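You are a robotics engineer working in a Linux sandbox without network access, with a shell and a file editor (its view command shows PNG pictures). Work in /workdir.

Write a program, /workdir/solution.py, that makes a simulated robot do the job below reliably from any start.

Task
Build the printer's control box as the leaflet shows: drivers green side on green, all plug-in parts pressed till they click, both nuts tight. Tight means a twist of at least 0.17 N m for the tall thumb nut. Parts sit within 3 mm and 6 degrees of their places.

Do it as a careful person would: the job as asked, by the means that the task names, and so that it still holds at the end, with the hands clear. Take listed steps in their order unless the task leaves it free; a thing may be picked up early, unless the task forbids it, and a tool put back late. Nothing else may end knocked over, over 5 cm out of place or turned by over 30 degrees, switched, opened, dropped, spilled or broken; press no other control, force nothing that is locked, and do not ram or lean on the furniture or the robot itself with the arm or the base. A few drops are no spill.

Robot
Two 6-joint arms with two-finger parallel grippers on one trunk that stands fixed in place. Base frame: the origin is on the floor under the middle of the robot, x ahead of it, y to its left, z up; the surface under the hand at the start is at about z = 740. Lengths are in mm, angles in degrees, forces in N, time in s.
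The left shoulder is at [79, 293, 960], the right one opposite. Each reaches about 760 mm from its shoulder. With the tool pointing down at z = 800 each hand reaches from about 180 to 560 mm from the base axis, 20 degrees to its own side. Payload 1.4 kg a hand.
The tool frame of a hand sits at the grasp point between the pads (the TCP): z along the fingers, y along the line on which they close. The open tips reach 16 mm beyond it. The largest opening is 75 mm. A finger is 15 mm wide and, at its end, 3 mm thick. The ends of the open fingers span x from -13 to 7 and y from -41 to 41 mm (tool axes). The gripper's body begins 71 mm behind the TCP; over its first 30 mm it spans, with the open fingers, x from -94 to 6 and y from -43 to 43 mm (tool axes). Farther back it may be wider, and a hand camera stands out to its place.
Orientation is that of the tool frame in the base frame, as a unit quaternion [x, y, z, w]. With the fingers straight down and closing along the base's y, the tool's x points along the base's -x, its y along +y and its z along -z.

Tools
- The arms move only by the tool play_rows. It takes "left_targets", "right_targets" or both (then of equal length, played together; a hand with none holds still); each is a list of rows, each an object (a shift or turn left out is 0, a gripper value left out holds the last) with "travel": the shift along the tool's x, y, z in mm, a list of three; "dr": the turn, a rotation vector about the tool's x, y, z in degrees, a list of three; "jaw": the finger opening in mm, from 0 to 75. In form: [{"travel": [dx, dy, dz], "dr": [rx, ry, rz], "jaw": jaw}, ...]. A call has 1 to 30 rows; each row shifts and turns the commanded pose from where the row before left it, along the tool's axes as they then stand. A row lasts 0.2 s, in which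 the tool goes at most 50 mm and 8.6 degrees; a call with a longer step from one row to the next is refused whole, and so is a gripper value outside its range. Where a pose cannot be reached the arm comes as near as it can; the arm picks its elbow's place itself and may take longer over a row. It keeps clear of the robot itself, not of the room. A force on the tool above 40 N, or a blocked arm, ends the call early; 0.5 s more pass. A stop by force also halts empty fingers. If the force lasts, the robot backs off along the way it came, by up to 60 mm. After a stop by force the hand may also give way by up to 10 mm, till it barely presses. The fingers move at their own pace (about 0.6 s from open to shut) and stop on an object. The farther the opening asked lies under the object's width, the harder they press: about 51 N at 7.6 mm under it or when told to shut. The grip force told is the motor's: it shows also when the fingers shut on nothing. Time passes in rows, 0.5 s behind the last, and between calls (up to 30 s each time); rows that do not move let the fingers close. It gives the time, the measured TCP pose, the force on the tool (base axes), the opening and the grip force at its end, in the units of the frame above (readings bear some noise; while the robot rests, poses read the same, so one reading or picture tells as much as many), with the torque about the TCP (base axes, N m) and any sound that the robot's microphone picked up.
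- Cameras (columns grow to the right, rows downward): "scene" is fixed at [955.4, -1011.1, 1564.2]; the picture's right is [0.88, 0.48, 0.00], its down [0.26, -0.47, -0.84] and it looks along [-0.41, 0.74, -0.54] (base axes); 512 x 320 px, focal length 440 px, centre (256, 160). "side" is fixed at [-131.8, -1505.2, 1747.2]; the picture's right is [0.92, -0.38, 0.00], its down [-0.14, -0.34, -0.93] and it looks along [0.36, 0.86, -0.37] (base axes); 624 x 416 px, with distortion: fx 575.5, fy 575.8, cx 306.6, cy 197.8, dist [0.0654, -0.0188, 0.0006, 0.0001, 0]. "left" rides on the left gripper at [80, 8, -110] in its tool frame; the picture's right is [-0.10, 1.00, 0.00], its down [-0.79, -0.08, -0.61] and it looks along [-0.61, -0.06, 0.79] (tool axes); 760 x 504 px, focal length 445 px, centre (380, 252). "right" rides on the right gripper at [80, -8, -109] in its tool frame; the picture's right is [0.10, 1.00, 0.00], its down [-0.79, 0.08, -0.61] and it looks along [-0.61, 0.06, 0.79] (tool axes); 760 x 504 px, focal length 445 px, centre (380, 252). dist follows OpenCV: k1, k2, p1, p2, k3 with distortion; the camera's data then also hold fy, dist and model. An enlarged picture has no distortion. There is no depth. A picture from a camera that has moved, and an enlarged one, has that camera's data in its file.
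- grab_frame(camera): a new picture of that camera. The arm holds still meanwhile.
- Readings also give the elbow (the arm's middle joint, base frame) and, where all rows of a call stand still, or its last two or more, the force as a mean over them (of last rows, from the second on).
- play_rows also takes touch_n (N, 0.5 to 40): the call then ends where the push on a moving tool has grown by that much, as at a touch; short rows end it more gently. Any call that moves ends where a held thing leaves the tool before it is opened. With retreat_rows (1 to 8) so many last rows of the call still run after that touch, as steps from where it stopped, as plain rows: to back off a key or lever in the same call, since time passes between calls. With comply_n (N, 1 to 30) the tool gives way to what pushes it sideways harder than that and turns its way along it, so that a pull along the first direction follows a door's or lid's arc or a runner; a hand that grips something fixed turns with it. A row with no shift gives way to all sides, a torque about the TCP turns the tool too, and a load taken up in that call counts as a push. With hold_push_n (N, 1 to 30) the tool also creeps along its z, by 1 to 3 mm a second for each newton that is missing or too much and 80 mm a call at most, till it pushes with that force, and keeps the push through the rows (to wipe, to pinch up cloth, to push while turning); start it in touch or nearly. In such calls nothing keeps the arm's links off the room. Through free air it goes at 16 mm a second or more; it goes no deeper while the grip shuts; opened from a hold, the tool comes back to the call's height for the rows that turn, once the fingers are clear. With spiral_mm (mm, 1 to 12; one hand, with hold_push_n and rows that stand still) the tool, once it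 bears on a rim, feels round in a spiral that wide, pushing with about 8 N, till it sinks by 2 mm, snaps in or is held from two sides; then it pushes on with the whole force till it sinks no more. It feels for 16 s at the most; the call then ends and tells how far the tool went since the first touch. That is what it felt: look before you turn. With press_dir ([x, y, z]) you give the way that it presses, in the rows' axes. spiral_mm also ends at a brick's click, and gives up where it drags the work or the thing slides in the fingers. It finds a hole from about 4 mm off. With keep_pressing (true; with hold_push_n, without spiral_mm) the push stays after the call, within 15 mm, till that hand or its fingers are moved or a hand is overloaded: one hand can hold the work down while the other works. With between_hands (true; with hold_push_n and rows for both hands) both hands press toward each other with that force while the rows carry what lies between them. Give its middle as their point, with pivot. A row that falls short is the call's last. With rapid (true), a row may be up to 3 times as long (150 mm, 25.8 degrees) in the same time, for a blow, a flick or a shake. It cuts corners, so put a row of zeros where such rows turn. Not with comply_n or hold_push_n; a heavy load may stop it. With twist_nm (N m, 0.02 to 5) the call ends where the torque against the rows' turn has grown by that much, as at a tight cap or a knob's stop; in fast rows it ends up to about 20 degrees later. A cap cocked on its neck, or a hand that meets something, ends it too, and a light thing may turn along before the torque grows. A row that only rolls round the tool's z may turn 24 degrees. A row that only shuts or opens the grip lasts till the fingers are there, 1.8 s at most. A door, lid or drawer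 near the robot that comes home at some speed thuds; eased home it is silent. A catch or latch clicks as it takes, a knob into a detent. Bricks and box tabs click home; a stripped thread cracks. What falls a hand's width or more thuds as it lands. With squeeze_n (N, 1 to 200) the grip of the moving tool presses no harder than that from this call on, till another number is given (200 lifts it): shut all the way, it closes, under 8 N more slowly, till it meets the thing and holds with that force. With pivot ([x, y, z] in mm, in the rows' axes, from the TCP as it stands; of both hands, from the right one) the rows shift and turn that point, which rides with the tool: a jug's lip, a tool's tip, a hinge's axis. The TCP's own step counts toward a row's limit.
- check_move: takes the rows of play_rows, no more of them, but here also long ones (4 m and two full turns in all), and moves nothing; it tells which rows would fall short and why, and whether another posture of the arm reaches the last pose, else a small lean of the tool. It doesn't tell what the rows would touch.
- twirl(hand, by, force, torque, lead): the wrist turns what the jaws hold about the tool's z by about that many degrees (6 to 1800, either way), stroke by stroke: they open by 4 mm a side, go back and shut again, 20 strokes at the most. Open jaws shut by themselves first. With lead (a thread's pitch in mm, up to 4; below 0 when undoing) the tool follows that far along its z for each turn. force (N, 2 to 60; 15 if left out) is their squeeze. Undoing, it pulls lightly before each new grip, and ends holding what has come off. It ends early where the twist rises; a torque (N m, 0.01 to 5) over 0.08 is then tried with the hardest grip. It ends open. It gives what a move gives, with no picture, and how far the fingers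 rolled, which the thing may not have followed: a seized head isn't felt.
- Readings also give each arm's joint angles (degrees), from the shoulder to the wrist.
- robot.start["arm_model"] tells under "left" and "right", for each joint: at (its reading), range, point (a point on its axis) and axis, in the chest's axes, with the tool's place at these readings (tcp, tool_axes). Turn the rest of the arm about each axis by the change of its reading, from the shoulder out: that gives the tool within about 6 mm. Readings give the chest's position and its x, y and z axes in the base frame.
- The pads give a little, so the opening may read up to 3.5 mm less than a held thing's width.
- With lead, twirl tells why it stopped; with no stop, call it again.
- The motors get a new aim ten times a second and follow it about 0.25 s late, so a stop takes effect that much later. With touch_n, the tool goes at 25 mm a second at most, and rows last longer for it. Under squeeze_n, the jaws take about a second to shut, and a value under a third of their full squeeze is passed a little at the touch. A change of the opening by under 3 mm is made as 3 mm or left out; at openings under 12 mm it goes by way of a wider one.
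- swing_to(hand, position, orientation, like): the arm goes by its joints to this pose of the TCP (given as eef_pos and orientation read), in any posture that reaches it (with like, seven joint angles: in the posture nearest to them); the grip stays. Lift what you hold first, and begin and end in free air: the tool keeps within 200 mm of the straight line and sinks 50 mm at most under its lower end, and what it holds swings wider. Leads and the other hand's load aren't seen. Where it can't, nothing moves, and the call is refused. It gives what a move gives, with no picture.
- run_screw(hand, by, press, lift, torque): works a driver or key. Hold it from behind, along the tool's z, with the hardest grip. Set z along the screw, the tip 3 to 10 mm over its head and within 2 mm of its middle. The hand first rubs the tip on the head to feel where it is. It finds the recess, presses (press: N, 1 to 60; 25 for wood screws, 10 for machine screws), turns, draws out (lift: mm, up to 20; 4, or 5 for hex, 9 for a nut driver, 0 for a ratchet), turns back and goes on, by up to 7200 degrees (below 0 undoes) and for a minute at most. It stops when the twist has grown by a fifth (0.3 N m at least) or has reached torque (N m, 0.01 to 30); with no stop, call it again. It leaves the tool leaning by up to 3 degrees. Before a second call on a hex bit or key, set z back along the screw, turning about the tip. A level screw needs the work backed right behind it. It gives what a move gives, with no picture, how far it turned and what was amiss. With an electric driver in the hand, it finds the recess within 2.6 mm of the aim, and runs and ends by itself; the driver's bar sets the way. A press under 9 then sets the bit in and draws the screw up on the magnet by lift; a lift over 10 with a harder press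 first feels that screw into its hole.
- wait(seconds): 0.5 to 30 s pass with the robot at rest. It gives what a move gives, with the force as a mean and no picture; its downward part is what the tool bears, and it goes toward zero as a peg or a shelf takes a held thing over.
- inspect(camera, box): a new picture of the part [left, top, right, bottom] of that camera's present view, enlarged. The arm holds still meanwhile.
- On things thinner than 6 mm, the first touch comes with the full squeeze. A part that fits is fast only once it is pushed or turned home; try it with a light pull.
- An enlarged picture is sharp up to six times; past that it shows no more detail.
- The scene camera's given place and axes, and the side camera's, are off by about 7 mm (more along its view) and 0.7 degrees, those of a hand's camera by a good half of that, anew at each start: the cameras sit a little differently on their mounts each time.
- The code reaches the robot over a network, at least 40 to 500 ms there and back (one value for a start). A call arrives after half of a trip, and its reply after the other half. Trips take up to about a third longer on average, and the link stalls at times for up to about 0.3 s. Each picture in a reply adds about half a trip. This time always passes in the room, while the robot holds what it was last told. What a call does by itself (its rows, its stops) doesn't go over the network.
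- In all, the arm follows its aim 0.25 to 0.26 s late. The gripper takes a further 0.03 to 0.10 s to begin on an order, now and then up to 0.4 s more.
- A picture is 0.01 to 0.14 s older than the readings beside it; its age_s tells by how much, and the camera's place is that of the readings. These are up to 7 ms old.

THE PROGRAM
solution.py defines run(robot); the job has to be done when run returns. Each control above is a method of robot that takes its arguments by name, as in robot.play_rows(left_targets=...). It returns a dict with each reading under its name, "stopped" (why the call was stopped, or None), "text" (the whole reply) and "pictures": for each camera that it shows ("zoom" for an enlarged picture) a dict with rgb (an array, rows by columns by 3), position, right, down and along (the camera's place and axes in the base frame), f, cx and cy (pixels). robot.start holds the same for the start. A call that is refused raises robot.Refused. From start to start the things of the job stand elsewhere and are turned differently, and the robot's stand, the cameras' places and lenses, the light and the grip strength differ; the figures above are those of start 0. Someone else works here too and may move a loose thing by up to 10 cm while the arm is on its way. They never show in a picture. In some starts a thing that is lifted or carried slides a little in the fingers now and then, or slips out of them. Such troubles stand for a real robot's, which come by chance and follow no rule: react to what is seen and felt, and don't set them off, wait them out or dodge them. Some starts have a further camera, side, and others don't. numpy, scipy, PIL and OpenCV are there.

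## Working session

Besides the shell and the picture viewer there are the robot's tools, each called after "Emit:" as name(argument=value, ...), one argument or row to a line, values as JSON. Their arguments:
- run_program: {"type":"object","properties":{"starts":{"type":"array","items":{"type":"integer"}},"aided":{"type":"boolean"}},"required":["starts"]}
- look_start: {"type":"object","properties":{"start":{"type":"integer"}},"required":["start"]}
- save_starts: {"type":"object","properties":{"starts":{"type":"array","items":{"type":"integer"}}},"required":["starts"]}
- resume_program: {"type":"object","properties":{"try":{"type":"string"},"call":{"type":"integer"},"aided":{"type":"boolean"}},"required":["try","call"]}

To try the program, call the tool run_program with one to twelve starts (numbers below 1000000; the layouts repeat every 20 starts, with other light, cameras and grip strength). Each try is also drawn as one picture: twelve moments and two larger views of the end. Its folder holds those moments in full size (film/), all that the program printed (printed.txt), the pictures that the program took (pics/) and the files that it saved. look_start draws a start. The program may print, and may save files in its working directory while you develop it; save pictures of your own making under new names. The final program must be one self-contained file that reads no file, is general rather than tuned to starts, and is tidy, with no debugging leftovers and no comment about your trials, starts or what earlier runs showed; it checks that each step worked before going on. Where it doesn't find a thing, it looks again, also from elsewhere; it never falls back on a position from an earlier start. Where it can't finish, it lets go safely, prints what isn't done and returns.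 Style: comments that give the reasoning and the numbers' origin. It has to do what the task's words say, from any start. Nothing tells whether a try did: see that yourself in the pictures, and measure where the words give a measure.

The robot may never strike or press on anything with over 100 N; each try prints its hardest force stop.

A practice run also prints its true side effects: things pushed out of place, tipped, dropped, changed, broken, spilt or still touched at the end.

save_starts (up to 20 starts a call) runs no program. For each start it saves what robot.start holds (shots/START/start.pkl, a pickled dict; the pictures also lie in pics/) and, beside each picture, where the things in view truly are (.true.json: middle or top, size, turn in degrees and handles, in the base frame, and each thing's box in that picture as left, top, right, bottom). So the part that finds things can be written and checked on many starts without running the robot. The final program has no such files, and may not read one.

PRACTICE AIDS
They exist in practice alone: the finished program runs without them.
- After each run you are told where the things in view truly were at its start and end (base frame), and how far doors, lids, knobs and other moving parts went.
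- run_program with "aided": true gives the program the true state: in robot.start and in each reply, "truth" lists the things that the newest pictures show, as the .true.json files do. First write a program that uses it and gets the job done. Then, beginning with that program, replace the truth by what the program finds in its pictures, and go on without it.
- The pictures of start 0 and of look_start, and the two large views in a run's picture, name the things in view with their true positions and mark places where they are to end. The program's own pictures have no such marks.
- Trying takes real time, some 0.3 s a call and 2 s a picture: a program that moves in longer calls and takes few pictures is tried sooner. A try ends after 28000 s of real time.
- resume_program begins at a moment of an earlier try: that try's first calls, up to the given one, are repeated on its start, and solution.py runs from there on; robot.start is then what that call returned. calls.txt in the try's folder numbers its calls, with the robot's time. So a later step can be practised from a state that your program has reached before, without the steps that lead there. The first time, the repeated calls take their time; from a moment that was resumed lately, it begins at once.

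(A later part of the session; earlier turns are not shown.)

Emit:
run_program(
  starts=[2001,2003,2005,2006,2007,2010,2013,2015,2017,2018,2020,2024],
)

```text
start 2001: the program ran to its end; ended at 3887 s after 1803 calls; force stops 0; side effects: none; picture: runs/044_start2001/film.png
truly, at the start (base frame, mm): controller case middle [533.0, 95.0, 754.0], turned 83.0 degrees; controller card middle [558.0, -97.0, 759.0], turned -170.0 degrees; fan hood middle [476.0, 491.0, 768.0], turned 131.0 degrees; motor driver middle [416.0, -279.0, 754.0], turned -150.0 degrees; motor driver middle [432.0, -310.0, 754.0], turned 79.0 degrees; motor driver middle [500.0, -238.0, 758.0], turned -147.0 degrees; motor driver middle [416.0, -222.0, 754.0], turned -168.0 degrees; flat fuse middle [509.0, -336.0, 745.0], turned 12.0 degrees; terminal block middle [570.0, -310.0, 745.0], turned -15.0 degrees; tall thumb nut middle [469.0, 335.0, 756.0], turned -82.0 degrees; tall thumb nut middle [435.0, 254.0, 756.0], turned 26.0 degrees; fan hood board middle [438.0, 378.0, 743.0], turned -92.0 degrees; circuit parts board middle [460.0, -180.0, 747.0], turned -90.0 degrees; orange t-shirt middle [661.0, -472.0, 776.0], its own corners (two of the hem, then the upper outer ends) [[665.0, -551.0, 745.0], [657.0, -479.0, 745.0], [759.0, -423.0, 745.0], [584.0, -527.0, 745.0]], the middle of its top edge [683.0, -388.0, 749.0], 21% lying open; control box leaflet middle [783.0, 163.0, 873.0], turned -78.0 degrees; laundry bin middle [670.0, -475.0, 782.0], turned 0.0 degrees
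truly, at the end (base frame, mm): controller case middle [379.0, 206.0, 754.0], turned -107.0 degrees; controller card middle [383.0, 205.0, 761.0], turned -107.0 degrees; fan hood middle [384.0, 204.0, 776.0], turned -108.0 degrees; motor driver middle [408.0, 212.0, 768.0], turned -107.0 degrees; terminal block middle [374.0, 248.0, 765.0], turned 72.0 degrees; tall thumb nut middle [358.0, 123.0, 781.0], turned -177.0 degrees; tall thumb nut middle [409.0, 287.0, 781.0], turned 119.0 degrees; fan hood board middle [468.0, 456.0, 743.0], turned -96.0 degrees; circuit parts board middle [460.0, -181.0, 747.0], turned -90.0 degrees
Trouble: the card slipped in the right hand
Trouble: the motor driver is not where it was
Trouble: something is in the way beside the terminal block
Trouble: something is in the way beside the terminal block
Trouble: something is in the way beside the terminal block
Trouble: the terminal block is turned otherwise than it seemed
Trouble: the fuse is turned otherwise than it seemed
Trouble: the fuse is turned otherwise than it seemed
Trouble: the fuse is turned otherwise than it seemed
Trouble: the fuse is turned otherwise than it seemed
Trouble: the right hand missed the fuse
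Trouble: the left hand missed the fuse
Trouble: the fuse could not be turned in the hands
A nut is tight: the twist reads 0.71 N m.
Trouble: the thumb nut is turned otherwise than it seemed
Trouble: the fingers do not find the nut on its stud
A nut is tight: the twist reads 0.61 N m.
A nut is tight: the twist reads 0.70 N m.
Trouble: the hood is not where it was
Trouble: the box has moved
Trouble: something is in the way beside the case
Trouble: the fingers do not find the nut on its stud
A nut is tight: the twist reads 0.85 N m.
The control box is built.

start 2003: the program ran to its end; ended at 4026 s after 1695 calls; force stops 1, the hardest at 40 N; side effects: none; picture: runs/044_start2003/film.png
truly, at the start (base frame, mm): controller case middle [504.0, 47.0, 754.0], turned -177.0 degrees; controller card middle [466.0, -130.0, 764.0], turned -107.0 degrees; fan hood middle [411.0, 410.0, 768.0], turned 61.0 degrees; motor driver middle [421.0, -258.0, 757.0], turned -55.0 degrees; motor driver middle [366.0, -318.0, 754.0], turned -41.0 degrees; motor driver middle [392.0, -345.0, 757.0], turned 118.0 degrees; motor driver middle [349.0, -259.0, 748.0], turned -123.0 degrees; flat fuse middle [346.0, -223.0, 743.0], turned 80.0 degrees; terminal block middle [569.0, -249.0, 745.0], turned 94.0 degrees; tall thumb nut middle [344.0, 191.0, 753.0], turned 162.0 degrees; tall thumb nut middle [431.0, 224.0, 756.0], turned 116.0 degrees; circuit parts board middle [460.0, -230.0, 747.0], turned -90.0 degrees; fan hood board middle [441.0, 321.0, 743.0], turned -90.0 degrees
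truly, at the end (base frame, mm): controller case middle [399.0, 71.0, 754.0], turned 154.0 degrees; controller card middle [398.0, 66.0, 761.0], turned 154.0 degrees; fan hood middle [397.0, 67.0, 776.0], turned -26.0 degrees; tall thumb nut middle [475.0, 29.0, 781.0], turned -26.0 degrees; tall thumb nut middle [320.0, 105.0, 781.0], turned -122.0 degrees; fan hood board middle [443.0, 324.0, 743.0], turned -90.0 degrees; circuit parts board middle [458.0, -230.0, 747.0], turned -90.0 degrees
Trouble: the motor driver does not show in the right hand
Trouble: the terminal block has turned in the right hand
Trouble: the terminal block is turned otherwise than it seemed
Trouble: something is in the way beside the fuse
Trouble: the fuse is turned otherwise than it seemed
Trouble: the left hand missed the fuse
A nut is tight: the twist reads 0.49 N m.
Trouble: the fingers do not find the nut on its stud
Trouble: the thumb nut is not to be found again
Trouble: the thumb nut is not to be found again
A nut is tight: the twist reads 0.28 N m.
Trouble: the left hand does not get to the case
Trouble: the hood is not where it was
A nut is tight: the twist reads 0.49 N m.
A nut is tight: the twist reads 0.49 N m.
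The control box is built.

start 2005: the program ran to its end; ended at 3528 s after 1642 calls; force stops 1, the hardest at 40 N; side effects: none; picture: runs/044_start2005/film.png
truly, at the start (base frame, mm): controller case middle [574.0, 154.0, 754.0], turned -162.0 degrees; controller card middle [611.0, -59.0, 760.0], turned -29.0 degrees; fan hood middle [519.0, 481.0, 768.0], turned -105.0 degrees; motor driver middle [420.0, -262.0, 751.0], turned -148.0 degrees; motor driver middle [449.0, -199.0, 757.0], turned 161.0 degrees; motor driver middle [481.0, -263.0, 757.0], turned -149.0 degrees; motor driver middle [610.0, -204.0, 758.0], turned 104.0 degrees; flat fuse middle [422.0, -8.0, 749.0], turned 121.0 degrees; terminal block middle [489.0, -133.0, 751.0], turned -166.0 degrees; tall thumb nut middle [560.0, 311.0, 756.0], turned 28.0 degrees; tall thumb nut middle [427.0, 286.0, 752.0], turned -7.0 degrees; fan hood board middle [499.0, 433.0, 743.0], turned -87.0 degrees; circuit parts board middle [525.0, -128.0, 747.0], turned -87.0 degrees
truly, at the end (base frame, mm): controller case middle [391.0, 174.0, 754.0], turned 35.0 degrees; controller card middle [389.0, 177.0, 761.0], turned 35.0 degrees; fan hood middle [388.0, 178.0, 776.0], turned 35.0 degrees; motor driver middle [364.0, 187.0, 768.0], turned 35.0 degrees; motor driver middle [387.0, 203.0, 768.0], turned 35.0 degrees; motor driver middle [342.0, 171.0, 768.0], turned 35.0 degrees; motor driver middle [410.0, 219.0, 768.0], turned 35.0 degrees; terminal block middle [370.0, 137.0, 765.0], turned -146.0 degrees; tall thumb nut middle [318.0, 129.0, 781.0], turned -176.0 degrees; tall thumb nut middle [459.0, 227.0, 781.0], turned 87.0 degrees; fan hood board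 middle [508.0, 435.0, 743.0], turned -83.0 degrees
Trouble: the right hand was stopped: stopped in row 3 (left hand): the force on the tool passed its limit at 40 N (the readings are from after the stop); the commanded pose is now the measured one
A nut is tight: the twist reads 0.89 N m.
Trouble: the thumb nut is not where it was
Trouble: the fingers do not find the nut on its stud
Trouble: the fingers do not find the nut on its stud
A nut is tight: the twist reads 0.79 N m.
Trouble: the box has moved
A nut is tight: the twist reads 0.76 N m.
Trouble: the box has moved
A nut is tight: the twist reads 0.80 N m.
The control box is built.

start 2006: the program ran to its end; ended at 3787 s after 1464 calls; force stops 0; side effects: none; picture: runs/044_start2006/film.png
truly, at the start (base frame, mm): controller case middle [484.0, 93.0, 754.0], turned -6.0 degrees; controller card middle [494.0, -106.0, 760.0], turned -61.0 degrees; fan hood middle [381.0, 476.0, 768.0], turned 73.0 degrees; motor driver middle [330.0, -322.0, 757.0], turned -83.0 degrees; motor driver middle [299.0, -192.0, 750.0], turned 2.0 degrees; motor driver middle [308.0, -271.0, 751.0], turned -162.0 degrees; motor driver middle [338.0, -243.0, 757.0], turned -102.0 degrees; flat fuse middle [335.0, -171.0, 749.0], turned -68.0 degrees; terminal block middle [374.0, -284.0, 751.0], turned -168.0 degrees; tall thumb nut middle [355.0, 300.0, 756.0], turned 56.0 degrees; tall thumb nut middle [402.0, 322.0, 756.0], turned 104.0 degrees; fan hood board middle [419.0, 410.0, 743.0], turned -81.0 degrees; circuit parts board middle [409.0, -175.0, 747.0], turned -88.0 degrees; control box leaflet middle [749.0, 71.0, 873.0], turned -90.0 degrees
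truly, at the end (base frame, mm): controller case middle [384.0, 93.0, 754.0], turned -25.0 degrees; controller card middle [386.0, 97.0, 761.0], turned -25.0 degrees; fan hood middle [386.0, 96.0, 776.0], turned -25.0 degrees; motor driver middle [408.0, 111.0, 768.0], turned -25.0 degrees; motor driver middle [357.0, 135.0, 768.0], turned -25.0 degrees; motor driver middle [383.0, 123.0, 768.0], turned -25.0 degrees; motor driver middle [433.0, 99.0, 768.0], turned -25.0 degrees; flat fuse middle [412.0, 62.0, 765.0], turned 155.0 degrees; terminal block middle [342.0, 93.0, 765.0], turned -25.0 degrees; tall thumb nut middle [464.0, 60.0, 781.0], turned -142.0 degrees; tall thumb nut middle [308.0, 133.0, 781.0], turned -120.0 degrees; fan hood board middle [422.0, 411.0, 743.0], turned -81.0 degrees; circuit parts board middle [412.0, -175.0, 747.0], turned -87.0 degrees; orange t-shirt middle [611.0, -472.0, 776.0], its own corners (two of the hem, then the upper outer ends) [[615.0, -551.0, 745.0], [607.0, -479.0, 745.0], [709.0, -423.0, 745.0], [534.0, -527.0, 745.0]], the middle of its top edge [633.0, -388.0, 749.0], 21% lying open; laundry bin middle [620.0, -475.0, 782.0], turned 0.0 degrees
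Trouble: the terminal block is turned otherwise than it seemed
Trouble: the fuse slipped in the left hand
Trouble: the fuse could not be turned in the hands
A nut is tight: the twist reads 0.34 N m.
A nut is tight: the twist reads 0.42 N m.
A nut is tight: the twist reads 0.39 N m.
A nut is tight: the twist reads 0.47 N m.
The control box is built.

start 2007: the program ran to its end; ended at 2643 s after 1058 calls; force stops 0; side effects: none; picture: runs/044_start2007/film.png
truly, at the start (base frame, mm): controller case middle [442.0, 55.0, 754.0], turned -139.0 degrees; controller card middle [454.0, -135.0, 763.0], turned -15.0 degrees; fan hood middle [430.0, 415.0, 768.0], turned 4.0 degrees; motor driver middle [436.0, -312.0, 757.0], turned -33.0 degrees; motor driver middle [488.0, -270.0, 758.0], turned -87.0 degrees; motor driver middle [450.0, -248.0, 757.0], turned 24.0 degrees; motor driver middle [401.0, -359.0, 757.0], turned -114.0 degrees; flat fuse middle [348.0, -93.0, 743.0], turned 69.0 degrees; terminal block middle [341.0, -357.0, 748.0], turned -140.0 degrees; tall thumb nut middle [316.0, 211.0, 756.0], turned 15.0 degrees; tall thumb nut middle [365.0, 275.0, 756.0], turned 110.0 degrees; circuit parts board middle [453.0, -235.0, 747.0], turned -92.0 degrees; fan hood board middle [408.0, 337.0, 743.0], turned -91.0 degrees
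truly, at the end (base frame, mm): controller case middle [391.0, 60.0, 754.0], turned -125.0 degrees; controller card middle [396.0, 58.0, 761.0], turned -125.0 degrees; fan hood middle [430.0, 415.0, 768.0], turned 4.0 degrees; motor driver middle [405.0, 34.0, 768.0], turned -125.0 degrees; motor driver middle [745.0, -35.0, 754.0], turned 146.0 degrees; motor driver middle [438.0, 80.0, 768.0], turned -125.0 degrees; motor driver middle [422.0, 57.0, 768.0], turned -125.0 degrees; flat fuse middle [348.0, -93.0, 743.0], turned 69.0 degrees; terminal block middle [341.0, -357.0, 748.0], turned -140.0 degrees; tall thumb nut middle [316.0, 211.0, 756.0], turned 15.0 degrees; tall thumb nut middle [365.0, 275.0, 756.0], turned 110.0 degrees; fan hood board middle [408.0, 337.0, 743.0], turned -91.0 degrees; circuit parts board middle [454.0, -235.0, 747.0], turned -92.0 degrees; orange t-shirt middle [611.0, -522.0, 776.0], its own corners (two of the hem, then the upper outer ends) [[615.0, -601.0, 745.0], [607.0, -529.0, 745.0], [709.0, -473.0, 745.0], [534.0, -577.0, 745.0]], the middle of its top edge [633.0, -438.0, 749.0], 21% lying open; laundry bin middle [620.0, -525.0, 782.0], turned 0.0 degrees
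Trouble: the card slipped in the right hand
Trouble: the motor driver slipped in the right hand
Trouble: the motor driver slipped in the right hand
Trouble: the motor driver is not to be found again
Trouble: the motor driver is not to be found again
Trouble: the motor driver is not to be found again
Trouble: the motor driver is not to be found again
Trouble: the motor driver is not to be found again
Trouble: the motor driver is not to be found again
Trouble: the motor driver is not to be found again
Trouble: the motor driver is not to be found again
Trouble: the motor driver is not to be found again
Trouble: the motor driver is not to be found again
Trouble: the motor driver is not to be found again
Trouble: the motor driver is not to be found again
Trouble: the motor driver is not to be found again
Trouble: the motor driver is not to be found again
Trouble: the motor driver is not to be found again
Trouble: the motor driver is not to be found again
Trouble: the motor driver is not to be found again
Stopped: gave up after 18 tries. Not done: motor driver, terminal block, fuse, hood, thumb nut, thumb nut, the last tightening of the nuts.

start 2010: the program ran to its end; ended at 3452 s after 1575 calls; force stops 0; side effects: none; picture: runs/044_start2010/film.png
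truly, at the start (base frame, mm): controller case middle [610.0, 100.0, 754.0], turned -90.0 degrees; controller card middle [551.0, -80.0, 764.0], turned -95.0 degrees; fan hood middle [572.0, 449.0, 768.0], turned 61.0 degrees; motor driver middle [464.0, -226.0, 757.0], turned -160.0 degrees; motor driver middle [591.0, -317.0, 758.0], turned 137.0 degrees; motor driver middle [400.0, -195.0, 751.0], turned -180.0 degrees; motor driver middle [541.0, -268.0, 758.0], turned 163.0 degrees; flat fuse middle [476.0, -34.0, 749.0], turned -114.0 degrees; terminal block middle [457.0, -307.0, 751.0], turned 94.0 degrees; tall thumb nut middle [453.0, 342.0, 756.0], turned 69.0 degrees; tall thumb nut middle [556.0, 251.0, 756.0], turned -158.0 degrees; fan hood board middle [512.0, 378.0, 743.0], turned -82.0 degrees; orange t-shirt middle [711.0, -472.0, 776.0], its own corners (two of the hem, then the upper outer ends) [[716.0, -551.0, 745.0], [707.0, -479.0, 745.0], [809.0, -422.0, 745.0], [634.0, -527.0, 745.0]], the middle of its top edge [734.0, -388.0, 749.0], 21% lying open; circuit parts board middle [514.0, -180.0, 747.0], turned -89.0 degrees; laundry bin middle [720.0, -475.0, 782.0], turned 0.0 degrees
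truly, at the end (base frame, mm): controller case middle [386.0, 111.0, 754.0], turned -24.0 degrees; controller card middle [388.0, 114.0, 761.0], turned -24.0 degrees; fan hood middle [387.0, 115.0, 776.0], turned -24.0 degrees; motor driver middle [359.0, 152.0, 768.0], turned -24.0 degrees; motor driver middle [435.0, 117.0, 768.0], turned -24.0 degrees; motor driver middle [384.0, 140.0, 768.0], turned -24.0 degrees; flat fuse middle [414.0, 80.0, 765.0], turned -24.0 degrees; terminal block middle [344.0, 110.0, 765.0], turned 155.0 degrees; tall thumb nut middle [466.0, 79.0, 781.0], turned -123.0 degrees; tall thumb nut middle [309.0, 150.0, 781.0], turned 1.0 degrees; fan hood board middle [512.0, 377.0, 743.0], turned -82.0 degrees; circuit parts board middle [517.0, -177.0, 747.0], turned -89.0 degrees
Trouble: the terminal block is not where it was
Trouble: the right hand missed the fuse
Trouble: the right hand missed the fuse
Trouble: the fuse could not be turned in the hands
Trouble: the fuse is turned otherwise than it seemed
Trouble: the fuse could not be turned in the hands
Trouble: the fuse is turned otherwise than it seemed
Trouble: the fuse has slid in the right hand
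Trouble: the fuse is turned otherwise than it seemed
A nut is tight: the twist reads 0.45 N m.
A nut is tight: the twist reads 0.44 N m.
A nut is tight: the twist reads 0.44 N m.
A nut is tight: the twist reads 0.44 N m.
The control box is built.

start 2013: the program ran to its end; ended at 3157 s after 1528 calls; force stops 0; side effects: none; picture: runs/044_start2013/film.png
truly, at the start (base frame, mm): controller case middle [391.0, 101.0, 754.0], turned 33.0 degrees; controller card middle [419.0, -131.0, 757.0], turned -46.0 degrees; fan hood middle [371.0, 417.0, 768.0], turned -138.0 degrees; motor driver middle [235.0, -318.0, 757.0], turned -139.0 degrees; motor driver middle [278.0, -297.0, 757.0], turned 117.0 degrees; motor driver middle [174.0, -211.0, 748.0], turned 149.0 degrees; motor driver middle [330.0, -292.0, 758.0], turned -91.0 degrees; flat fuse middle [206.0, -121.0, 746.0], turned 1.0 degrees; terminal block middle [234.0, -269.0, 751.0], turned 166.0 degrees; tall thumb nut middle [204.0, 214.0, 750.0], turned 52.0 degrees; tall thumb nut middle [223.0, 396.0, 753.0], turned -109.0 degrees; circuit parts board middle [310.0, -180.0, 747.0], turned -90.0 degrees; fan hood board middle [314.0, 406.0, 743.0], turned -82.0 degrees; control box leaflet middle [643.0, 130.0, 873.0], turned -92.0 degrees
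truly, at the end (base frame, mm): controller case middle [385.0, 94.0, 754.0], turned -50.0 degrees; controller card middle [388.0, 97.0, 761.0], turned -49.0 degrees; fan hood middle [388.0, 96.0, 776.0], turned -50.0 degrees; motor driver middle [414.0, 101.0, 768.0], turned -49.0 degrees; motor driver middle [395.0, 122.0, 768.0], turned -49.0 degrees; motor driver middle [432.0, 79.0, 768.0], turned -49.0 degrees; motor driver middle [377.0, 143.0, 768.0], turned -50.0 degrees; flat fuse middle [398.0, 55.0, 765.0], turned 131.0 degrees; terminal block middle [346.0, 112.0, 765.0], turned -49.0 degrees; tall thumb nut middle [444.0, 32.0, 781.0], turned 130.0 degrees; tall thumb nut middle [332.0, 162.0, 781.0], turned 176.0 degrees; fan hood board middle [313.0, 410.0, 743.0], turned -82.0 degrees; orange t-shirt middle [511.0, -472.0, 776.0], its own corners (two of the hem, then the upper outer ends) [[516.0, -551.0, 745.0], [507.0, -479.0, 745.0], [609.0, -422.0, 745.0], [434.0, -527.0, 745.0]], the middle of its top edge [534.0, -388.0, 749.0], 21% lying open; circuit parts board middle [311.0, -183.0, 747.0], turned -89.0 degrees; laundry bin middle [520.0, -475.0, 782.0], turned 0.0 degrees
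Trouble: the terminal block has slid in the left hand
Trouble: the terminal block is turned otherwise than it seemed
Trouble: the fuse could not be turned in the hands
Trouble: the fuse does not click
Trouble: the fingers do not find the nut on its stud
A nut is tight: the twist reads 0.68 N m.
Trouble: the fingers do not find the nut on its stud
A nut is tight: the twist reads 0.31 N m.
A nut is tight: the twist reads 0.65 N m.
A nut is tight: the twist reads 0.81 N m.
The control box is built.

start 2015: the program ran to its end; ended at 3007 s after 1368 calls; force stops 0; side effects: none; picture: runs/044_start2015/film.png
truly, at the start (base frame, mm): controller case middle [353.0, 97.0, 754.0], turned -27.0 degrees; controller card middle [410.0, -91.0, 760.0], turned 50.0 degrees; fan hood middle [301.0, 490.0, 768.0], turned -57.0 degrees; motor driver middle [265.0, -177.0, 757.0], turned 171.0 degrees; motor driver middle [436.0, -218.0, 750.0], turned -29.0 degrees; motor driver middle [350.0, -195.0, 757.0], turned 43.0 degrees; motor driver middle [247.0, -298.0, 757.0], turned -163.0 degrees; flat fuse middle [279.0, -150.0, 749.0], turned -21.0 degrees; terminal block middle [229.0, -277.0, 751.0], turned 21.0 degrees; tall thumb nut middle [353.0, 257.0, 756.0], turned -67.0 degrees; tall thumb nut middle [246.0, 331.0, 754.0], turned 98.0 degrees; circuit parts board middle [315.0, -178.0, 747.0], turned -91.0 degrees; fan hood board middle [337.0, 390.0, 743.0], turned -91.0 degrees; control box leaflet middle [639.0, 169.0, 873.0], turned -100.0 degrees
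truly, at the end (base frame, mm): controller case middle [360.0, 116.0, 754.0], turned 149.0 degrees; controller card middle [358.0, 112.0, 761.0], turned 148.0 degrees; fan hood middle [357.0, 112.0, 776.0], turned 149.0 degrees; motor driver middle [382.0, 71.0, 768.0], turned 148.0 degrees; motor driver middle [310.0, 116.0, 768.0], turned 148.0 degrees; motor driver middle [358.0, 86.0, 768.0], turned 148.0 degrees; motor driver middle [334.0, 101.0, 768.0], turned 148.0 degrees; flat fuse middle [336.0, 149.0, 765.0], turned 148.0 degrees; terminal block middle [401.0, 111.0, 765.0], turned -32.0 degrees; tall thumb nut middle [431.0, 67.0, 781.0], turned 163.0 degrees; tall thumb nut middle [284.0, 157.0, 781.0], turned -148.0 degrees; fan hood board middle [339.0, 389.0, 743.0], turned -91.0 degrees; orange t-shirt middle [511.0, -472.0, 776.0], its own corners (two of the hem, then the upper outer ends) [[516.0, -551.0, 745.0], [507.0, -479.0, 745.0], [609.0, -422.0, 745.0], [434.0, -527.0, 745.0]], the middle of its top edge [534.0, -388.0, 749.0], 21% lying open; laundry bin middle [520.0, -475.0, 782.0], turned 0.0 degrees; circuit parts board middle [316.0, -181.0, 747.0], turned -91.0 degrees
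Trouble: the thumb nut is turned otherwise than it seemed
A nut is tight: the twist reads 0.49 N m.
A nut is tight: the twist reads 0.47 N m.
A nut is tight: the twist reads 0.49 N m.
A nut is tight: the twist reads 0.57 N m.
The control box is built.

start 2017: the program ran to its end; ended at 3873 s after 2032 calls; force stops 0; side effects: none; picture: runs/044_start2017/film.png
truly, at the start (base frame, mm): controller case middle [463.0, 103.0, 754.0], turned -36.0 degrees; controller card middle [488.0, -88.0, 763.0], turned -29.0 degrees; fan hood middle [452.0, 418.0, 768.0], turned 41.0 degrees; motor driver middle [441.0, -250.0, 758.0], turned -169.0 degrees; motor driver middle [397.0, -197.0, 757.0], turned 66.0 degrees; motor driver middle [388.0, -312.0, 756.0], turned -173.0 degrees; motor driver middle [345.0, -236.0, 757.0], turned 19.0 degrees; flat fuse middle [382.0, -173.0, 749.0], turned -151.0 degrees; terminal block middle [383.0, -264.0, 751.0], turned -84.0 degrees; tall thumb nut middle [313.0, 297.0, 753.0], turned 130.0 degrees; tall thumb nut middle [328.0, 243.0, 755.0], turned -70.0 degrees; circuit parts board middle [413.0, -179.0, 747.0], turned -95.0 degrees; fan hood board middle [383.0, 399.0, 743.0], turned -77.0 degrees
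truly, at the end (base frame, mm): controller case middle [436.0, 382.0, 760.0], turned -69.0 degrees; controller card middle [440.0, 383.0, 767.0], turned -69.0 degrees; fan hood middle [439.0, 384.0, 783.0], turned 111.0 degrees; motor driver middle [465.0, 377.0, 774.0], turned -70.0 degrees; motor driver middle [445.0, 430.0, 775.0], turned -69.0 degrees; motor driver middle [475.0, 351.0, 774.0], turned -69.0 degrees; motor driver middle [455.0, 403.0, 775.0], turned -69.0 degrees; flat fuse middle [434.0, 340.0, 770.0], turned 111.0 degrees; terminal block middle [405.0, 410.0, 772.0], turned -69.0 degrees; tall thumb nut middle [470.0, 303.0, 785.0], turned 54.0 degrees; tall thumb nut middle [372.0, 0.0, 750.0], turned 74.0 degrees; fan hood board middle [369.0, 467.0, 743.0], turned -72.0 degrees; circuit parts board middle [420.0, -180.0, 747.0], turned -94.0 degrees; orange t-shirt middle [611.0, -472.0, 776.0], its own corners (two of the hem, then the upper outer ends) [[615.0, -551.0, 745.0], [607.0, -479.0, 745.0], [709.0, -423.0, 745.0], [534.0, -527.0, 745.0]], the middle of its top edge [633.0, -388.0, 749.0], 21% lying open; laundry bin middle [620.0, -475.0, 782.0], turned 0.0 degrees
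Trouble: the fuse is turned otherwise than it seemed
A nut is tight: the twist reads 0.55 N m.
Trouble: the thumb nut does not find its place
Trouble: the right hand does not follow
Trouble: the hood is not to be found again
Trouble: the thumb nut does not find its place
Trouble: the hood is not to be found again
Trouble: the hood is not to be found again
Trouble: the hood is not to be found again
Trouble: the hood is not to be found again
Trouble: the hood is not to be found again
Trouble: the hood is not to be found again
Trouble: the hood is not to be found again
Trouble: the hood is not to be found again
Trouble: the hood is not to be found again
Stopped: gave up after 13 tries. Not done: thumb nut, the last tightening of the nuts.

start 2018: the program ran to its end; ended at 3746 s after 1650 calls; force stops 0; side effects: none; picture: runs/044_start2018/film.png
truly, at the start (base frame, mm): controller case middle [560.0, 200.0, 754.0], turned -90.0 degrees; controller card middle [536.0, 14.0, 762.0], turned 34.0 degrees; fan hood middle [500.0, 597.0, 768.0], turned 21.0 degrees; motor driver middle [530.0, -83.0, 754.0], turned 152.0 degrees; motor driver middle [543.0, -150.0, 758.0], turned -103.0 degrees; motor driver middle [481.0, -152.0, 758.0], turned -169.0 degrees; motor driver middle [571.0, -230.0, 750.0], turned -17.0 degrees; flat fuse middle [396.0, 8.0, 749.0], turned 170.0 degrees; terminal block middle [438.0, -156.0, 751.0], turned -49.0 degrees; tall thumb nut middle [534.0, 403.0, 756.0], turned -86.0 degrees; tall thumb nut middle [350.0, 468.0, 750.0], turned 164.0 degrees; fan hood board middle [473.0, 511.0, 743.0], turned -96.0 degrees; orange t-shirt middle [661.0, -372.0, 776.0], its own corners (two of the hem, then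 the upper outer ends) [[665.0, -451.0, 745.0], [657.0, -379.0, 745.0], [759.0, -323.0, 745.0], [584.0, -427.0, 745.0]], the middle of its top edge [683.0, -288.0, 749.0], 21% lying open; circuit parts board middle [460.0, -80.0, 747.0], turned -90.0 degrees; laundry bin middle [670.0, -375.0, 782.0], turned 0.0 degrees
truly, at the end (base frame, mm): controller case middle [404.0, 239.0, 754.0], turned -30.0 degrees; controller card middle [406.0, 242.0, 761.0], turned -31.0 degrees; fan hood middle [406.0, 242.0, 776.0], turned -30.0 degrees; motor driver middle [429.0, 254.0, 768.0], turned -31.0 degrees; motor driver middle [405.0, 268.0, 768.0], turned -31.0 degrees; motor driver middle [381.0, 282.0, 768.0], turned -30.0 degrees; motor driver middle [453.0, 240.0, 768.0], turned -31.0 degrees; flat fuse middle [428.0, 206.0, 765.0], turned 149.0 degrees; tall thumb nut middle [332.0, 286.0, 781.0], turned -164.0 degrees; tall thumb nut middle [480.0, 199.0, 781.0], turned -92.0 degrees; fan hood board middle [471.0, 511.0, 743.0], turned -96.0 degrees
Trouble: no hood is to be found
Trouble: the fuse is turned otherwise than it seemed
Trouble: the fuse could not be turned in the hands
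Trouble: the fuse is turned otherwise than it seemed
Trouble: the fuse could not be turned in the hands
Trouble: the fuse is turned otherwise than it seemed
Trouble: the fuse is turned otherwise than it seemed
Trouble: the fuse is turned otherwise than it seemed
Trouble: the fuse could not be turned in the hands
A nut is tight: the twist reads 0.33 N m.
Trouble: the thumb nut is turned otherwise than it seemed
Trouble: the thumb nut is turned otherwise than it seemed
A nut is tight: the twist reads 0.61 N m.
A nut is tight: the twist reads 0.55 N m.
A nut is tight: the twist reads 0.60 N m.
The control box is built.

start 2020: the program ran to its end; ended at 3301 s after 1393 calls; force stops 0; side effects: none; picture: runs/044_start2020/film.png
truly, at the start (base frame, mm): controller case middle [560.0, 50.0, 754.0], turned -90.0 degrees; controller card middle [543.0, -188.0, 760.0], turned -13.0 degrees; fan hood middle [494.0, 377.0, 768.0], turned -105.0 degrees; motor driver middle [449.0, -290.0, 757.0], turned -75.0 degrees; motor driver middle [406.0, -347.0, 757.0], turned -7.0 degrees; motor driver middle [450.0, -318.0, 757.0], turned 61.0 degrees; motor driver middle [572.0, -282.0, 748.0], turned -150.0 degrees; flat fuse middle [362.0, -220.0, 749.0], turned -52.0 degrees; terminal block middle [401.0, -269.0, 757.0], turned -86.0 degrees; tall thumb nut middle [506.0, 180.0, 754.0], turned -73.0 degrees; tall thumb nut middle [353.0, 366.0, 756.0], turned 106.0 degrees; circuit parts board middle [459.0, -235.0, 747.0], turned -86.0 degrees; fan hood board middle [439.0, 330.0, 743.0], turned -90.0 degrees; orange t-shirt middle [661.0, -522.0, 776.0], its own corners (two of the hem, then the upper outer ends) [[665.0, -601.0, 745.0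], [657.0, -529.0, 745.0], [759.0, -473.0, 745.0], [584.0, -577.0, 745.0]], the middle of its top edge [683.0, -438.0, 749.0], 21% lying open
truly, at the end (base frame, mm): controller case middle [406.0, 56.0, 754.0], turned 177.0 degrees; controller card middle [406.0, 52.0, 761.0], turned 177.0 degrees; fan hood middle [405.0, 52.0, 776.0], turned 177.0 degrees; motor driver middle [419.0, 30.0, 768.0], turned 177.0 degrees; motor driver middle [447.0, 28.0, 768.0], turned 177.0 degrees; motor driver middle [391.0, 31.0, 768.0], turned 178.0 degrees; motor driver middle [363.0, 33.0, 768.0], turned 177.0 degrees; flat fuse middle [369.0, 74.0, 765.0], turned 177.0 degrees; terminal block middle [445.0, 73.0, 765.0], turned -2.0 degrees; tall thumb nut middle [492.0, 47.0, 781.0], turned -179.0 degrees; tall thumb nut middle [320.0, 57.0, 781.0], turned -118.0 degrees; fan hood board middle [439.0, 330.0, 743.0], turned -90.0 degrees; circuit parts board middle [461.0, -236.0, 747.0], turned -86.0 degrees
Trouble: the card does not sit in its place
Trouble: the terminal block is not where it was
Trouble: the fuse could not be turned in the hands
A nut is tight: the twist reads 0.45 N m.
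Trouble: the thumb nut is turned otherwise than it seemed
A nut is tight: the twist reads 0.51 N m.
A nut is tight: the twist reads 0.53 N m.
A nut is tight: the twist reads 0.45 N m.
The control box is built.

start 2024: the program ran to its end; ended at 3433 s after 1651 calls; force stops 0; side effects: none; picture: runs/044_start2024/film.png
truly, at the start (base frame, mm): controller case middle [600.0, 153.0, 754.0], turned 88.0 degrees; controller card middle [549.0, -67.0, 759.0], turned -84.0 degrees; fan hood middle [529.0, 503.0, 768.0], turned -101.0 degrees; motor driver middle [448.0, -149.0, 755.0], turned 164.0 degrees; motor driver middle [389.0, -218.0, 757.0], turned -1.0 degrees; motor driver middle [448.0, -229.0, 757.0], turned 6.0 degrees; motor driver middle [343.0, -194.0, 748.0], turned -108.0 degrees; flat fuse middle [380.0, -32.0, 749.0], turned 109.0 degrees; terminal block middle [570.0, -180.0, 745.0], turned 177.0 degrees; tall thumb nut middle [469.0, 311.0, 756.0], turned 70.0 degrees; tall thumb nut middle [422.0, 546.0, 756.0], turned -146.0 degrees; fan hood board middle [485.0, 447.0, 743.0], turned -101.0 degrees; circuit parts board middle [460.0, -130.0, 747.0], turned -90.0 degrees; orange t-shirt middle [661.0, -422.0, 776.0], its own corners (two of the hem, then the upper outer ends) [[666.0, -501.0, 745.0], [657.0, -429.0, 745.0], [759.0, -372.0, 745.0], [584.0, -477.0, 745.0]], the middle of its top edge [684.0, -338.0, 749.0], 21% lying open; laundry bin middle [670.0, -425.0, 782.0], turned 0.0 degrees
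truly, at the end (base frame, mm): controller case middle [393.0, 182.0, 754.0], turned -118.0 degrees; controller card middle [397.0, 180.0, 761.0], turned -118.0 degrees; fan hood middle [396.0, 179.0, 776.0], turned -118.0 degrees; motor driver middle [436.0, 207.0, 768.0], turned -118.0 degrees; motor driver middle [410.0, 157.0, 768.0], turned -118.0 degrees; motor driver middle [397.0, 132.0, 768.0], turned -118.0 degrees; motor driver middle [423.0, 182.0, 768.0], turned -118.0 degrees; flat fuse middle [361.0, 155.0, 765.0], turned -118.0 degrees; terminal block middle [395.0, 224.0, 765.0], turned -118.0 degrees; tall thumb nut middle [437.0, 256.0, 781.0], turned -68.0 degrees; tall thumb nut middle [356.0, 104.0, 781.0], turned -176.0 degrees; fan hood board middle [483.0, 449.0, 743.0], turned -101.0 degrees; circuit parts board middle [460.0, -132.0, 747.0], turned -90.0 degrees
Trouble: the motor driver is not where it was
Trouble: the fuse is turned otherwise than it seemed
Trouble: the fuse is turned otherwise than it seemed
Trouble: the fuse is turned otherwise than it seemed
Trouble: the fuse could not be turned in the hands
Trouble: the fingers do not find the nut on its stud
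Trouble: the fingers do not find the nut on its stud
A nut is tight: the twist reads 0.47 N m.
A nut is tight: the twist reads 0.47 N m.
Trouble: the fingers do not find the nut on its stud
A nut is tight: the twist reads 0.52 N m.
A nut is tight: the twist reads 0.45 N m.
The control box is built.
```

```bash
cd /workdir; for d in runs/044_*; do echo $d $(stat -c %y $d/printed.txt | cut -c12-19) $(ls $d/pics | wc -l); done; head -3 runs/044_start2017/calls.txt | cut -c1-300; grep -n "keep_pressing" runs/044_start2017/calls.txt | cut -c1-250; ls runs/044_start2017/film; ls runs/044_start2017/pics | tail -3
```

```text
runs/044_start2001 12:43:53 890
runs/044_start2003 12:51:49 862
runs/044_start2005 12:43:48 818
runs/044_start2006 12:42:11 706
runs/044_start2007 10:39:44 818
runs/044_start2010 12:34:48 792
runs/044_start2013 12:28:32 788
runs/044_start2015 12:27:10 696
runs/044_start2017 12:21:56 1458
runs/044_start2018 12:35:41 852
runs/044_start2020 12:31:03 716
runs/044_start2024 12:40:55 770
1 3.4 s play_rows
2 5.4 s play_rows
3 5.7 s grab_frame
00_0s.png
01_73s.png
02_175s.png
03_365s.png
04_717s.png
05_983s.png
06_1351s.png
07_1851s.png
08_2532s.png
09_2961s.png
10_3463s.png
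11_3873s.png
976_zoom.png
993_zoom.json
993_zoom.png
```

View /workdir/runs/044_start2017/film.png

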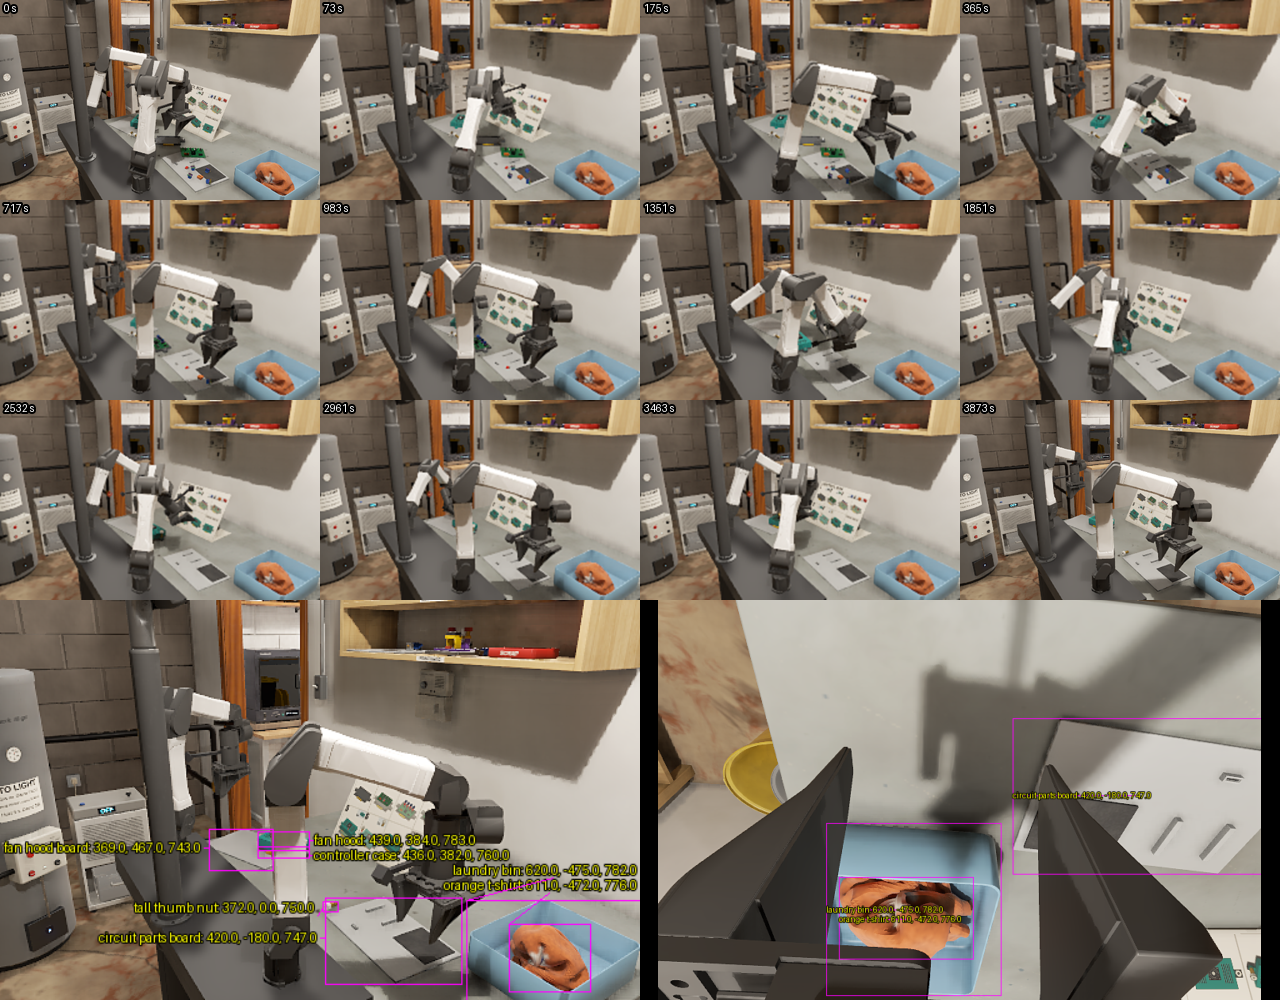

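```bash
cd /workdir && ls runs/044_start2017/pics | grep png | sort -n | head -5; cat runs/044_start2017/pics/993_zoom.json | head -c 600; echo; for r in 2015 2003; do ls -l --time-style=full-iso runs/044_start$r/pics/*.png | awk '{print $9, $7}' | sed 's/.*pics\///' | sort -n | awk 'NR%30==1' | cut -c1-28 | tr '\n' ' '; echo; done; awk '$2>1750 && $2<2300' runs/044_start2017/calls.txt | awk '{printf "%s:%d:%s ", $1,$2,substr($4,1,1)}' | fold -w 250 | head -40
```

```text
000_left.png
000_right.png
000_scene.png
000_side.png
004_left.png
{"position": [367.1, -78.6, 929.6], "right": [-0.9966, 0.0795, 0.0246], "down": [0.0776, 0.781, 0.6197], "along": [0.03, 0.6194, -0.7845], "f": 624.5, "cx": 409.6, "cy": 203.9, "age_s": 0.047}
000_left.png 00:00:00.000000 055_right.png 00:00:00.00000 132_zoom.png 00:00:00.000000 224_zoom.png 00:00:00.000000 310_zoom.png 00:00:00.000000 410_zoom.png 00:00:00.000000 499_zoom.png 00:00:00.000000 594_zoom.png 00:00:00.000000 674_zoom.png 00:00:00.000000 795_zoom.png 00:00:00.000000 1019_zoom.png 00:00:00.00000 1176_zoom.png 00:00:00.00000 
000_left.png 00:00:00.000000 059_zoom.png 00:00:00.000000 146_zoom.png 00:00:00.000000 243_zoom.png 00:00:00.000000 346_zoom.png 00:00:00.000000 429_zoom.png 00:00:00.000000 533_zoom.png 00:00:00.000000 606_zoom.png 00:00:00.000000 723_zoom.png 00:00:00.000000 820_zoom.png 00:00:00.000000 963_zoom.png 00:00:00.000000 1165_zoom.png 00:00:00.00000 1304_zoom.png 00:00:00.00000 1364_left.png 00:00:00.00000 1612_zoom.png 00:00:00.00000 
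921:1755:p 922:1762:p 923:1769:p 924:1776:p 925:1777:p 926:1778:p 927:1781:p 928:1781:i 929:1783:p 930:1785:p 931:1792:p 932:1798:p 933:1805:p 934:1812:p 935:1819:p 936:1825:p 937:1832:p 938:1839:p 939:1846:p 940:1847:p 941:1848:p 942:1851:p 943:1851
:i 944:1854:p 945:1855:p 946:1862:p 947:1868:p 948:1875:p 949:1882:p 950:1889:p 951:1896:p 952:1902:p 953:1909:p 954:1916:p 955:1917:p 956:1918:p 957:1921:p 958:1921:i 959:1924:p 960:1925:p 961:1932:p 962:1939:p 963:1946:p 964:1953:p 965:1959:p 966:1
966:p 967:1973:p 968:1980:p 969:1986:p 970:1987:p 971:1988:p 972:1990:p 973:1991:p 974:1995:p 975:1997:p 976:1998:p 977:2002:p 978:2008:p 979:2009:p 980:2010:p 981:2010:i 982:2014:p 983:2015:p 984:2015:i 985:2019:p 986:2020:p 987:2020:i 988:2023:p 98
9:2024:p 990:2025:p 991:2026:p 992:2028:p 993:2030:p 994:2030:i 995:2037:p 996:2037:i 997:2038:i 998:2041:p 999:2041:i 1000:2042:i 1001:2045:p 1002:2045:i 1003:2046:i 1004:2049:p 1005:2049:i 1006:2050:i 1007:2052:p 1008:2053:p 1009:2054:p 1010:2055:i
 1011:2055:i 1012:2059:p 1013:2059:i 1014:2060:i 1015:2063:p 1016:2064:p 1017:2065:i 1018:2066:i 1019:2070:p 1020:2070:i 1021:2071:i 1022:2074:p 1023:2075:p 1024:2076:i 1025:2076:i 1026:2079:p 1027:2080:p 1028:2081:p 1029:2082:p 1030:2083:i 1031:2084
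:i 1032:2088:p 1033:2089:p 1034:2090:i 1035:2092:i 1036:2097:p 1037:2098:p 1038:2100:p 1039:2101:p 1040:2101:i 1041:2102:i 1042:2107:p 1043:2108:p 1044:2109:p 1045:2110:p 1046:2113:p 1047:2113:i 1048:2114:i 1049:2119:p 1050:2120:p 1051:2120:i 1052:21
21:i 1053:2126:p 1054:2127:p 1055:2128:p 1056:2129:p 1057:2129:i 1058:2130:i 1059:2133:p 1060:2134:p 1061:2135:p 1062:2136:p 1063:2137:i 1064:2137:i 1065:2140:p 1066:2142:p 1067:2143:p 1068:2144:p 1069:2144:i 1070:2145:i 1071:2148:p 1072:2149:p 1073:
2152:p 1074:2152:i 1075:2153:i 1076:2156:p 1077:2157:p 1078:2157:i 1079:2158:i 1080:2161:p 1081:2162:p 1082:2163:p 1083:2164:p 1084:2164:i 1085:2165:i 1086:2168:p 1087:2170:p 1088:2171:p 1089:2172:p 1090:2172:i 1091:2173:i 1092:2177:p 1093:2179:p 109
4:2180:p 1095:2181:p 1096:2181:i 1097:2182:i 1098:2185:p 1099:2187:p 1100:2188:i 1101:2189:i 1102:2191:p 1103:2193:p 1104:2193:i 1105:2194:i 1106:2196:p 1107:2197:p 1108:2198:p 1109:2199:p 1110:2199:i 1111:2200:i 1112:2204:p 1113:2205:i 1114:2206:i 1
115:2208:p 1116:2209:p 1117:2209:i 1118:2210:i 1119:2213:p 1120:2214:p 1121:2215:p 1122:2216:p 1123:2217:i 1124:2217:i 1125:2221:p 1126:2222:p 1127:2222:i 1128:2223:i 1129:2225:p 1130:2226:p 1131:2228:p 1132:2229:p 1133:2229:i 1134:2230:i 1135:2233:p
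 1136:2234:p 1137:2236:p 1138:2236:i 1139:2237:i 1140:2240:p 1141:2241:p 1142:2241:i 1143:2242:i 1144:2245:p 1145:2246:p 1146:2247:p 1147:2248:p 1148:2248:i 1149:2249:i 1150:2253:p 1151:2254:p 1152:2255:i 1153:2255:i 1154:2258:p 1155:2259:p 1156:2259
:i 1157:2260:i 1158:2264:p 1159:2265:p 1160:2266:p 1161:2267:p 1162:2270:p 1163:2270:i 1164:2271:i 1165:2273:p 1166:2274:p 1167:2274:i 1168:2275:i 1169:2280:p 1170:2281:p 1171:2282:p 1172:2284:p 1173:2284:i 1174:2285:i 1175:2287:p 1176:2287:i 1177:22
88:i 1178:2291:p 1179:2292:p 1180:2293:p 1181:2295:p 1182:2295:i 1183:2296:i 1184:2298:p 1185:2299:p 
```

```bash
cd /workdir && cat > /tmp/m.py <<'EOF'
import sys,glob,cv2,numpy as np,os
run=sys.argv[1]; ns=list(map(int,sys.argv[2:]))
fs={int(os.path.basename(f).split('_')[0]):f for f in glob.glob(f'runs/{run}/pics/*.png')}
ims=[]
for n in ns:
    k=min(fs,key=lambda k:abs(k-n)); im=cv2.resize(cv2.imread(fs[k]),(456,302)); cv2.putText(im,os.path.basename(fs[k]),(5,20),0,.7,(0,255,255),2); ims.append(im)
while len(ims)%4: ims.append(ims[0]*0)
cv2.imwrite('/tmp/m.png',np.vstack([np.hstack(ims[i:i+4]) for i in range(0,len(ims),4)]))
EOF
ls runs/044_start2017/pics | grep png | sort -n | awk -F_ '$1>970 && $1<1500' | sed 's/.png//; s/_zoom//' | tr '\n' ' '; awk '$4!="play_rows" && $1>970 && $1<1420 {printf "%s%s ", $1,substr($4,1,1)}' runs/044_start2017/calls.txt; python /tmp/m.py 044_start2017 1020 1040 1050 1060 1070 1080 1100 1130 1160 1200 1240 1280
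```

```text
976 993 1009 1024 1048 1051 1054 1061 1063 1064 1066 1067 1069 1070 1072 1073 1077 1078 1081 1082 1085 1086 1088 1089 1092 1093 1098 1099 1102 1103 1108 1109 1115 1116 1119 1120 1125 1126 1131 1132 1137 1138 1142 1143 1146 1147 1153 1154 1159 1160 1165 1166 1169 1170 1173 1174 1179 1180 1182 1183 1186 1187 1192 1193 1196 1197 1202 1203 1207 1208 1211 1212 1217 1218 1221 1222 1225 1226 1232 1233 1236 1237 1243 1244 1246 1247 1252 1253 1259 1260 1263 1264 1269 1270 1272 1273 1276 1277 1282 1283 1285 1286 1289 1290 1295 1296 1299 1300 1305 1306 1309 1310 1315 1316 1322 1323 1326 1327 1332 1333 1337 1338 1340 1341 1347 1348 1351 1352 1354 1355 1360 1361 1366 1367 1373 1374 1378 1382_right 1383 1385_right 1386 1388_right 1394 1397_right 1399_right 1400 1402_right 1403 1405_right 1407_right 1410_right 1413_right 1415_right 1417_right 1419_right 1421_right 1423_right 1425_right 1427_right 1431 1434_right 1436_right 1437 1439_right 1440 1442_right 1444_right 1446_right 1448_right 1450_right 1452_right 1454_right 1456_right 1459_right 1461_right 1462 1466 1467 1469 1470 1472 1473 1476 1477 1479 1480 1482 1483 1486 1487 1492 1493 1498 1499 981i 984i 987i 994i 996i 997i 999i 1000i 1002i 1003i 1005i 1006i 1010i 1011i 1013i 1014i 1017i 1018i 1020i 1021i 1024i 1025i 1030i 1031i 1034i 1035i 1040i 1041i 1047i 1048i 1051i 1052i 1057i 1058i 1063i 1064i 1069i 1070i 1074i 1075i 1078i 1079i 1084i 1085i 1090i 1091i 1096i 1097i 1100i 1101i 1104i 1105i 1110i 1111i 1113i 1114i 1117i 1118i 1123i 1124i 1127i 1128i 1133i 1134i 1138i 1139i 1142i 1143i 1148i 1149i 1152i 1153i 1156i 1157i 1163i 1164i 1167i 1168i 1173i 1174i 1176i 1177i 1182i 1183i 1189i 1190i 1193i 1194i 1199i 1200i 1202i 1203i 1206i 1207i 1212i 1213i 1215i 1216i 1219i 1220i 1225i 1226i 1229i 1230i 1235i 1236i 1239i 1240i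 1245i 1246i 1252i 1253i 1256i 1257i 1262i 1263i 1266i 1267i 1269i 1270i 1276i 1277i 1280i 1281i 1283i 1284i 1289i 1290i 1295i 1296i 1302i 1303i 1307i 1311g 1312i 1314g 1315i 1317g 1320s 1323i 1326g 1328g 1329i 1331g 1332i 1334g 1336g 1338g 1341g 1343g 1345g 1347g 1349g 1351g 1353g 1355g 1359i 1362g 1364g 1365i 1367g 1368i 1370g 1372g 1374g 1376g 1378g 1380g 1382g 1384g 1387g 1389g 1390i 1393i 1394i 1396i 1397i 1399i 1400i 1403i 1404i 1406i 1407i 1409i 1410i 1413i 1414i 1419i 
```

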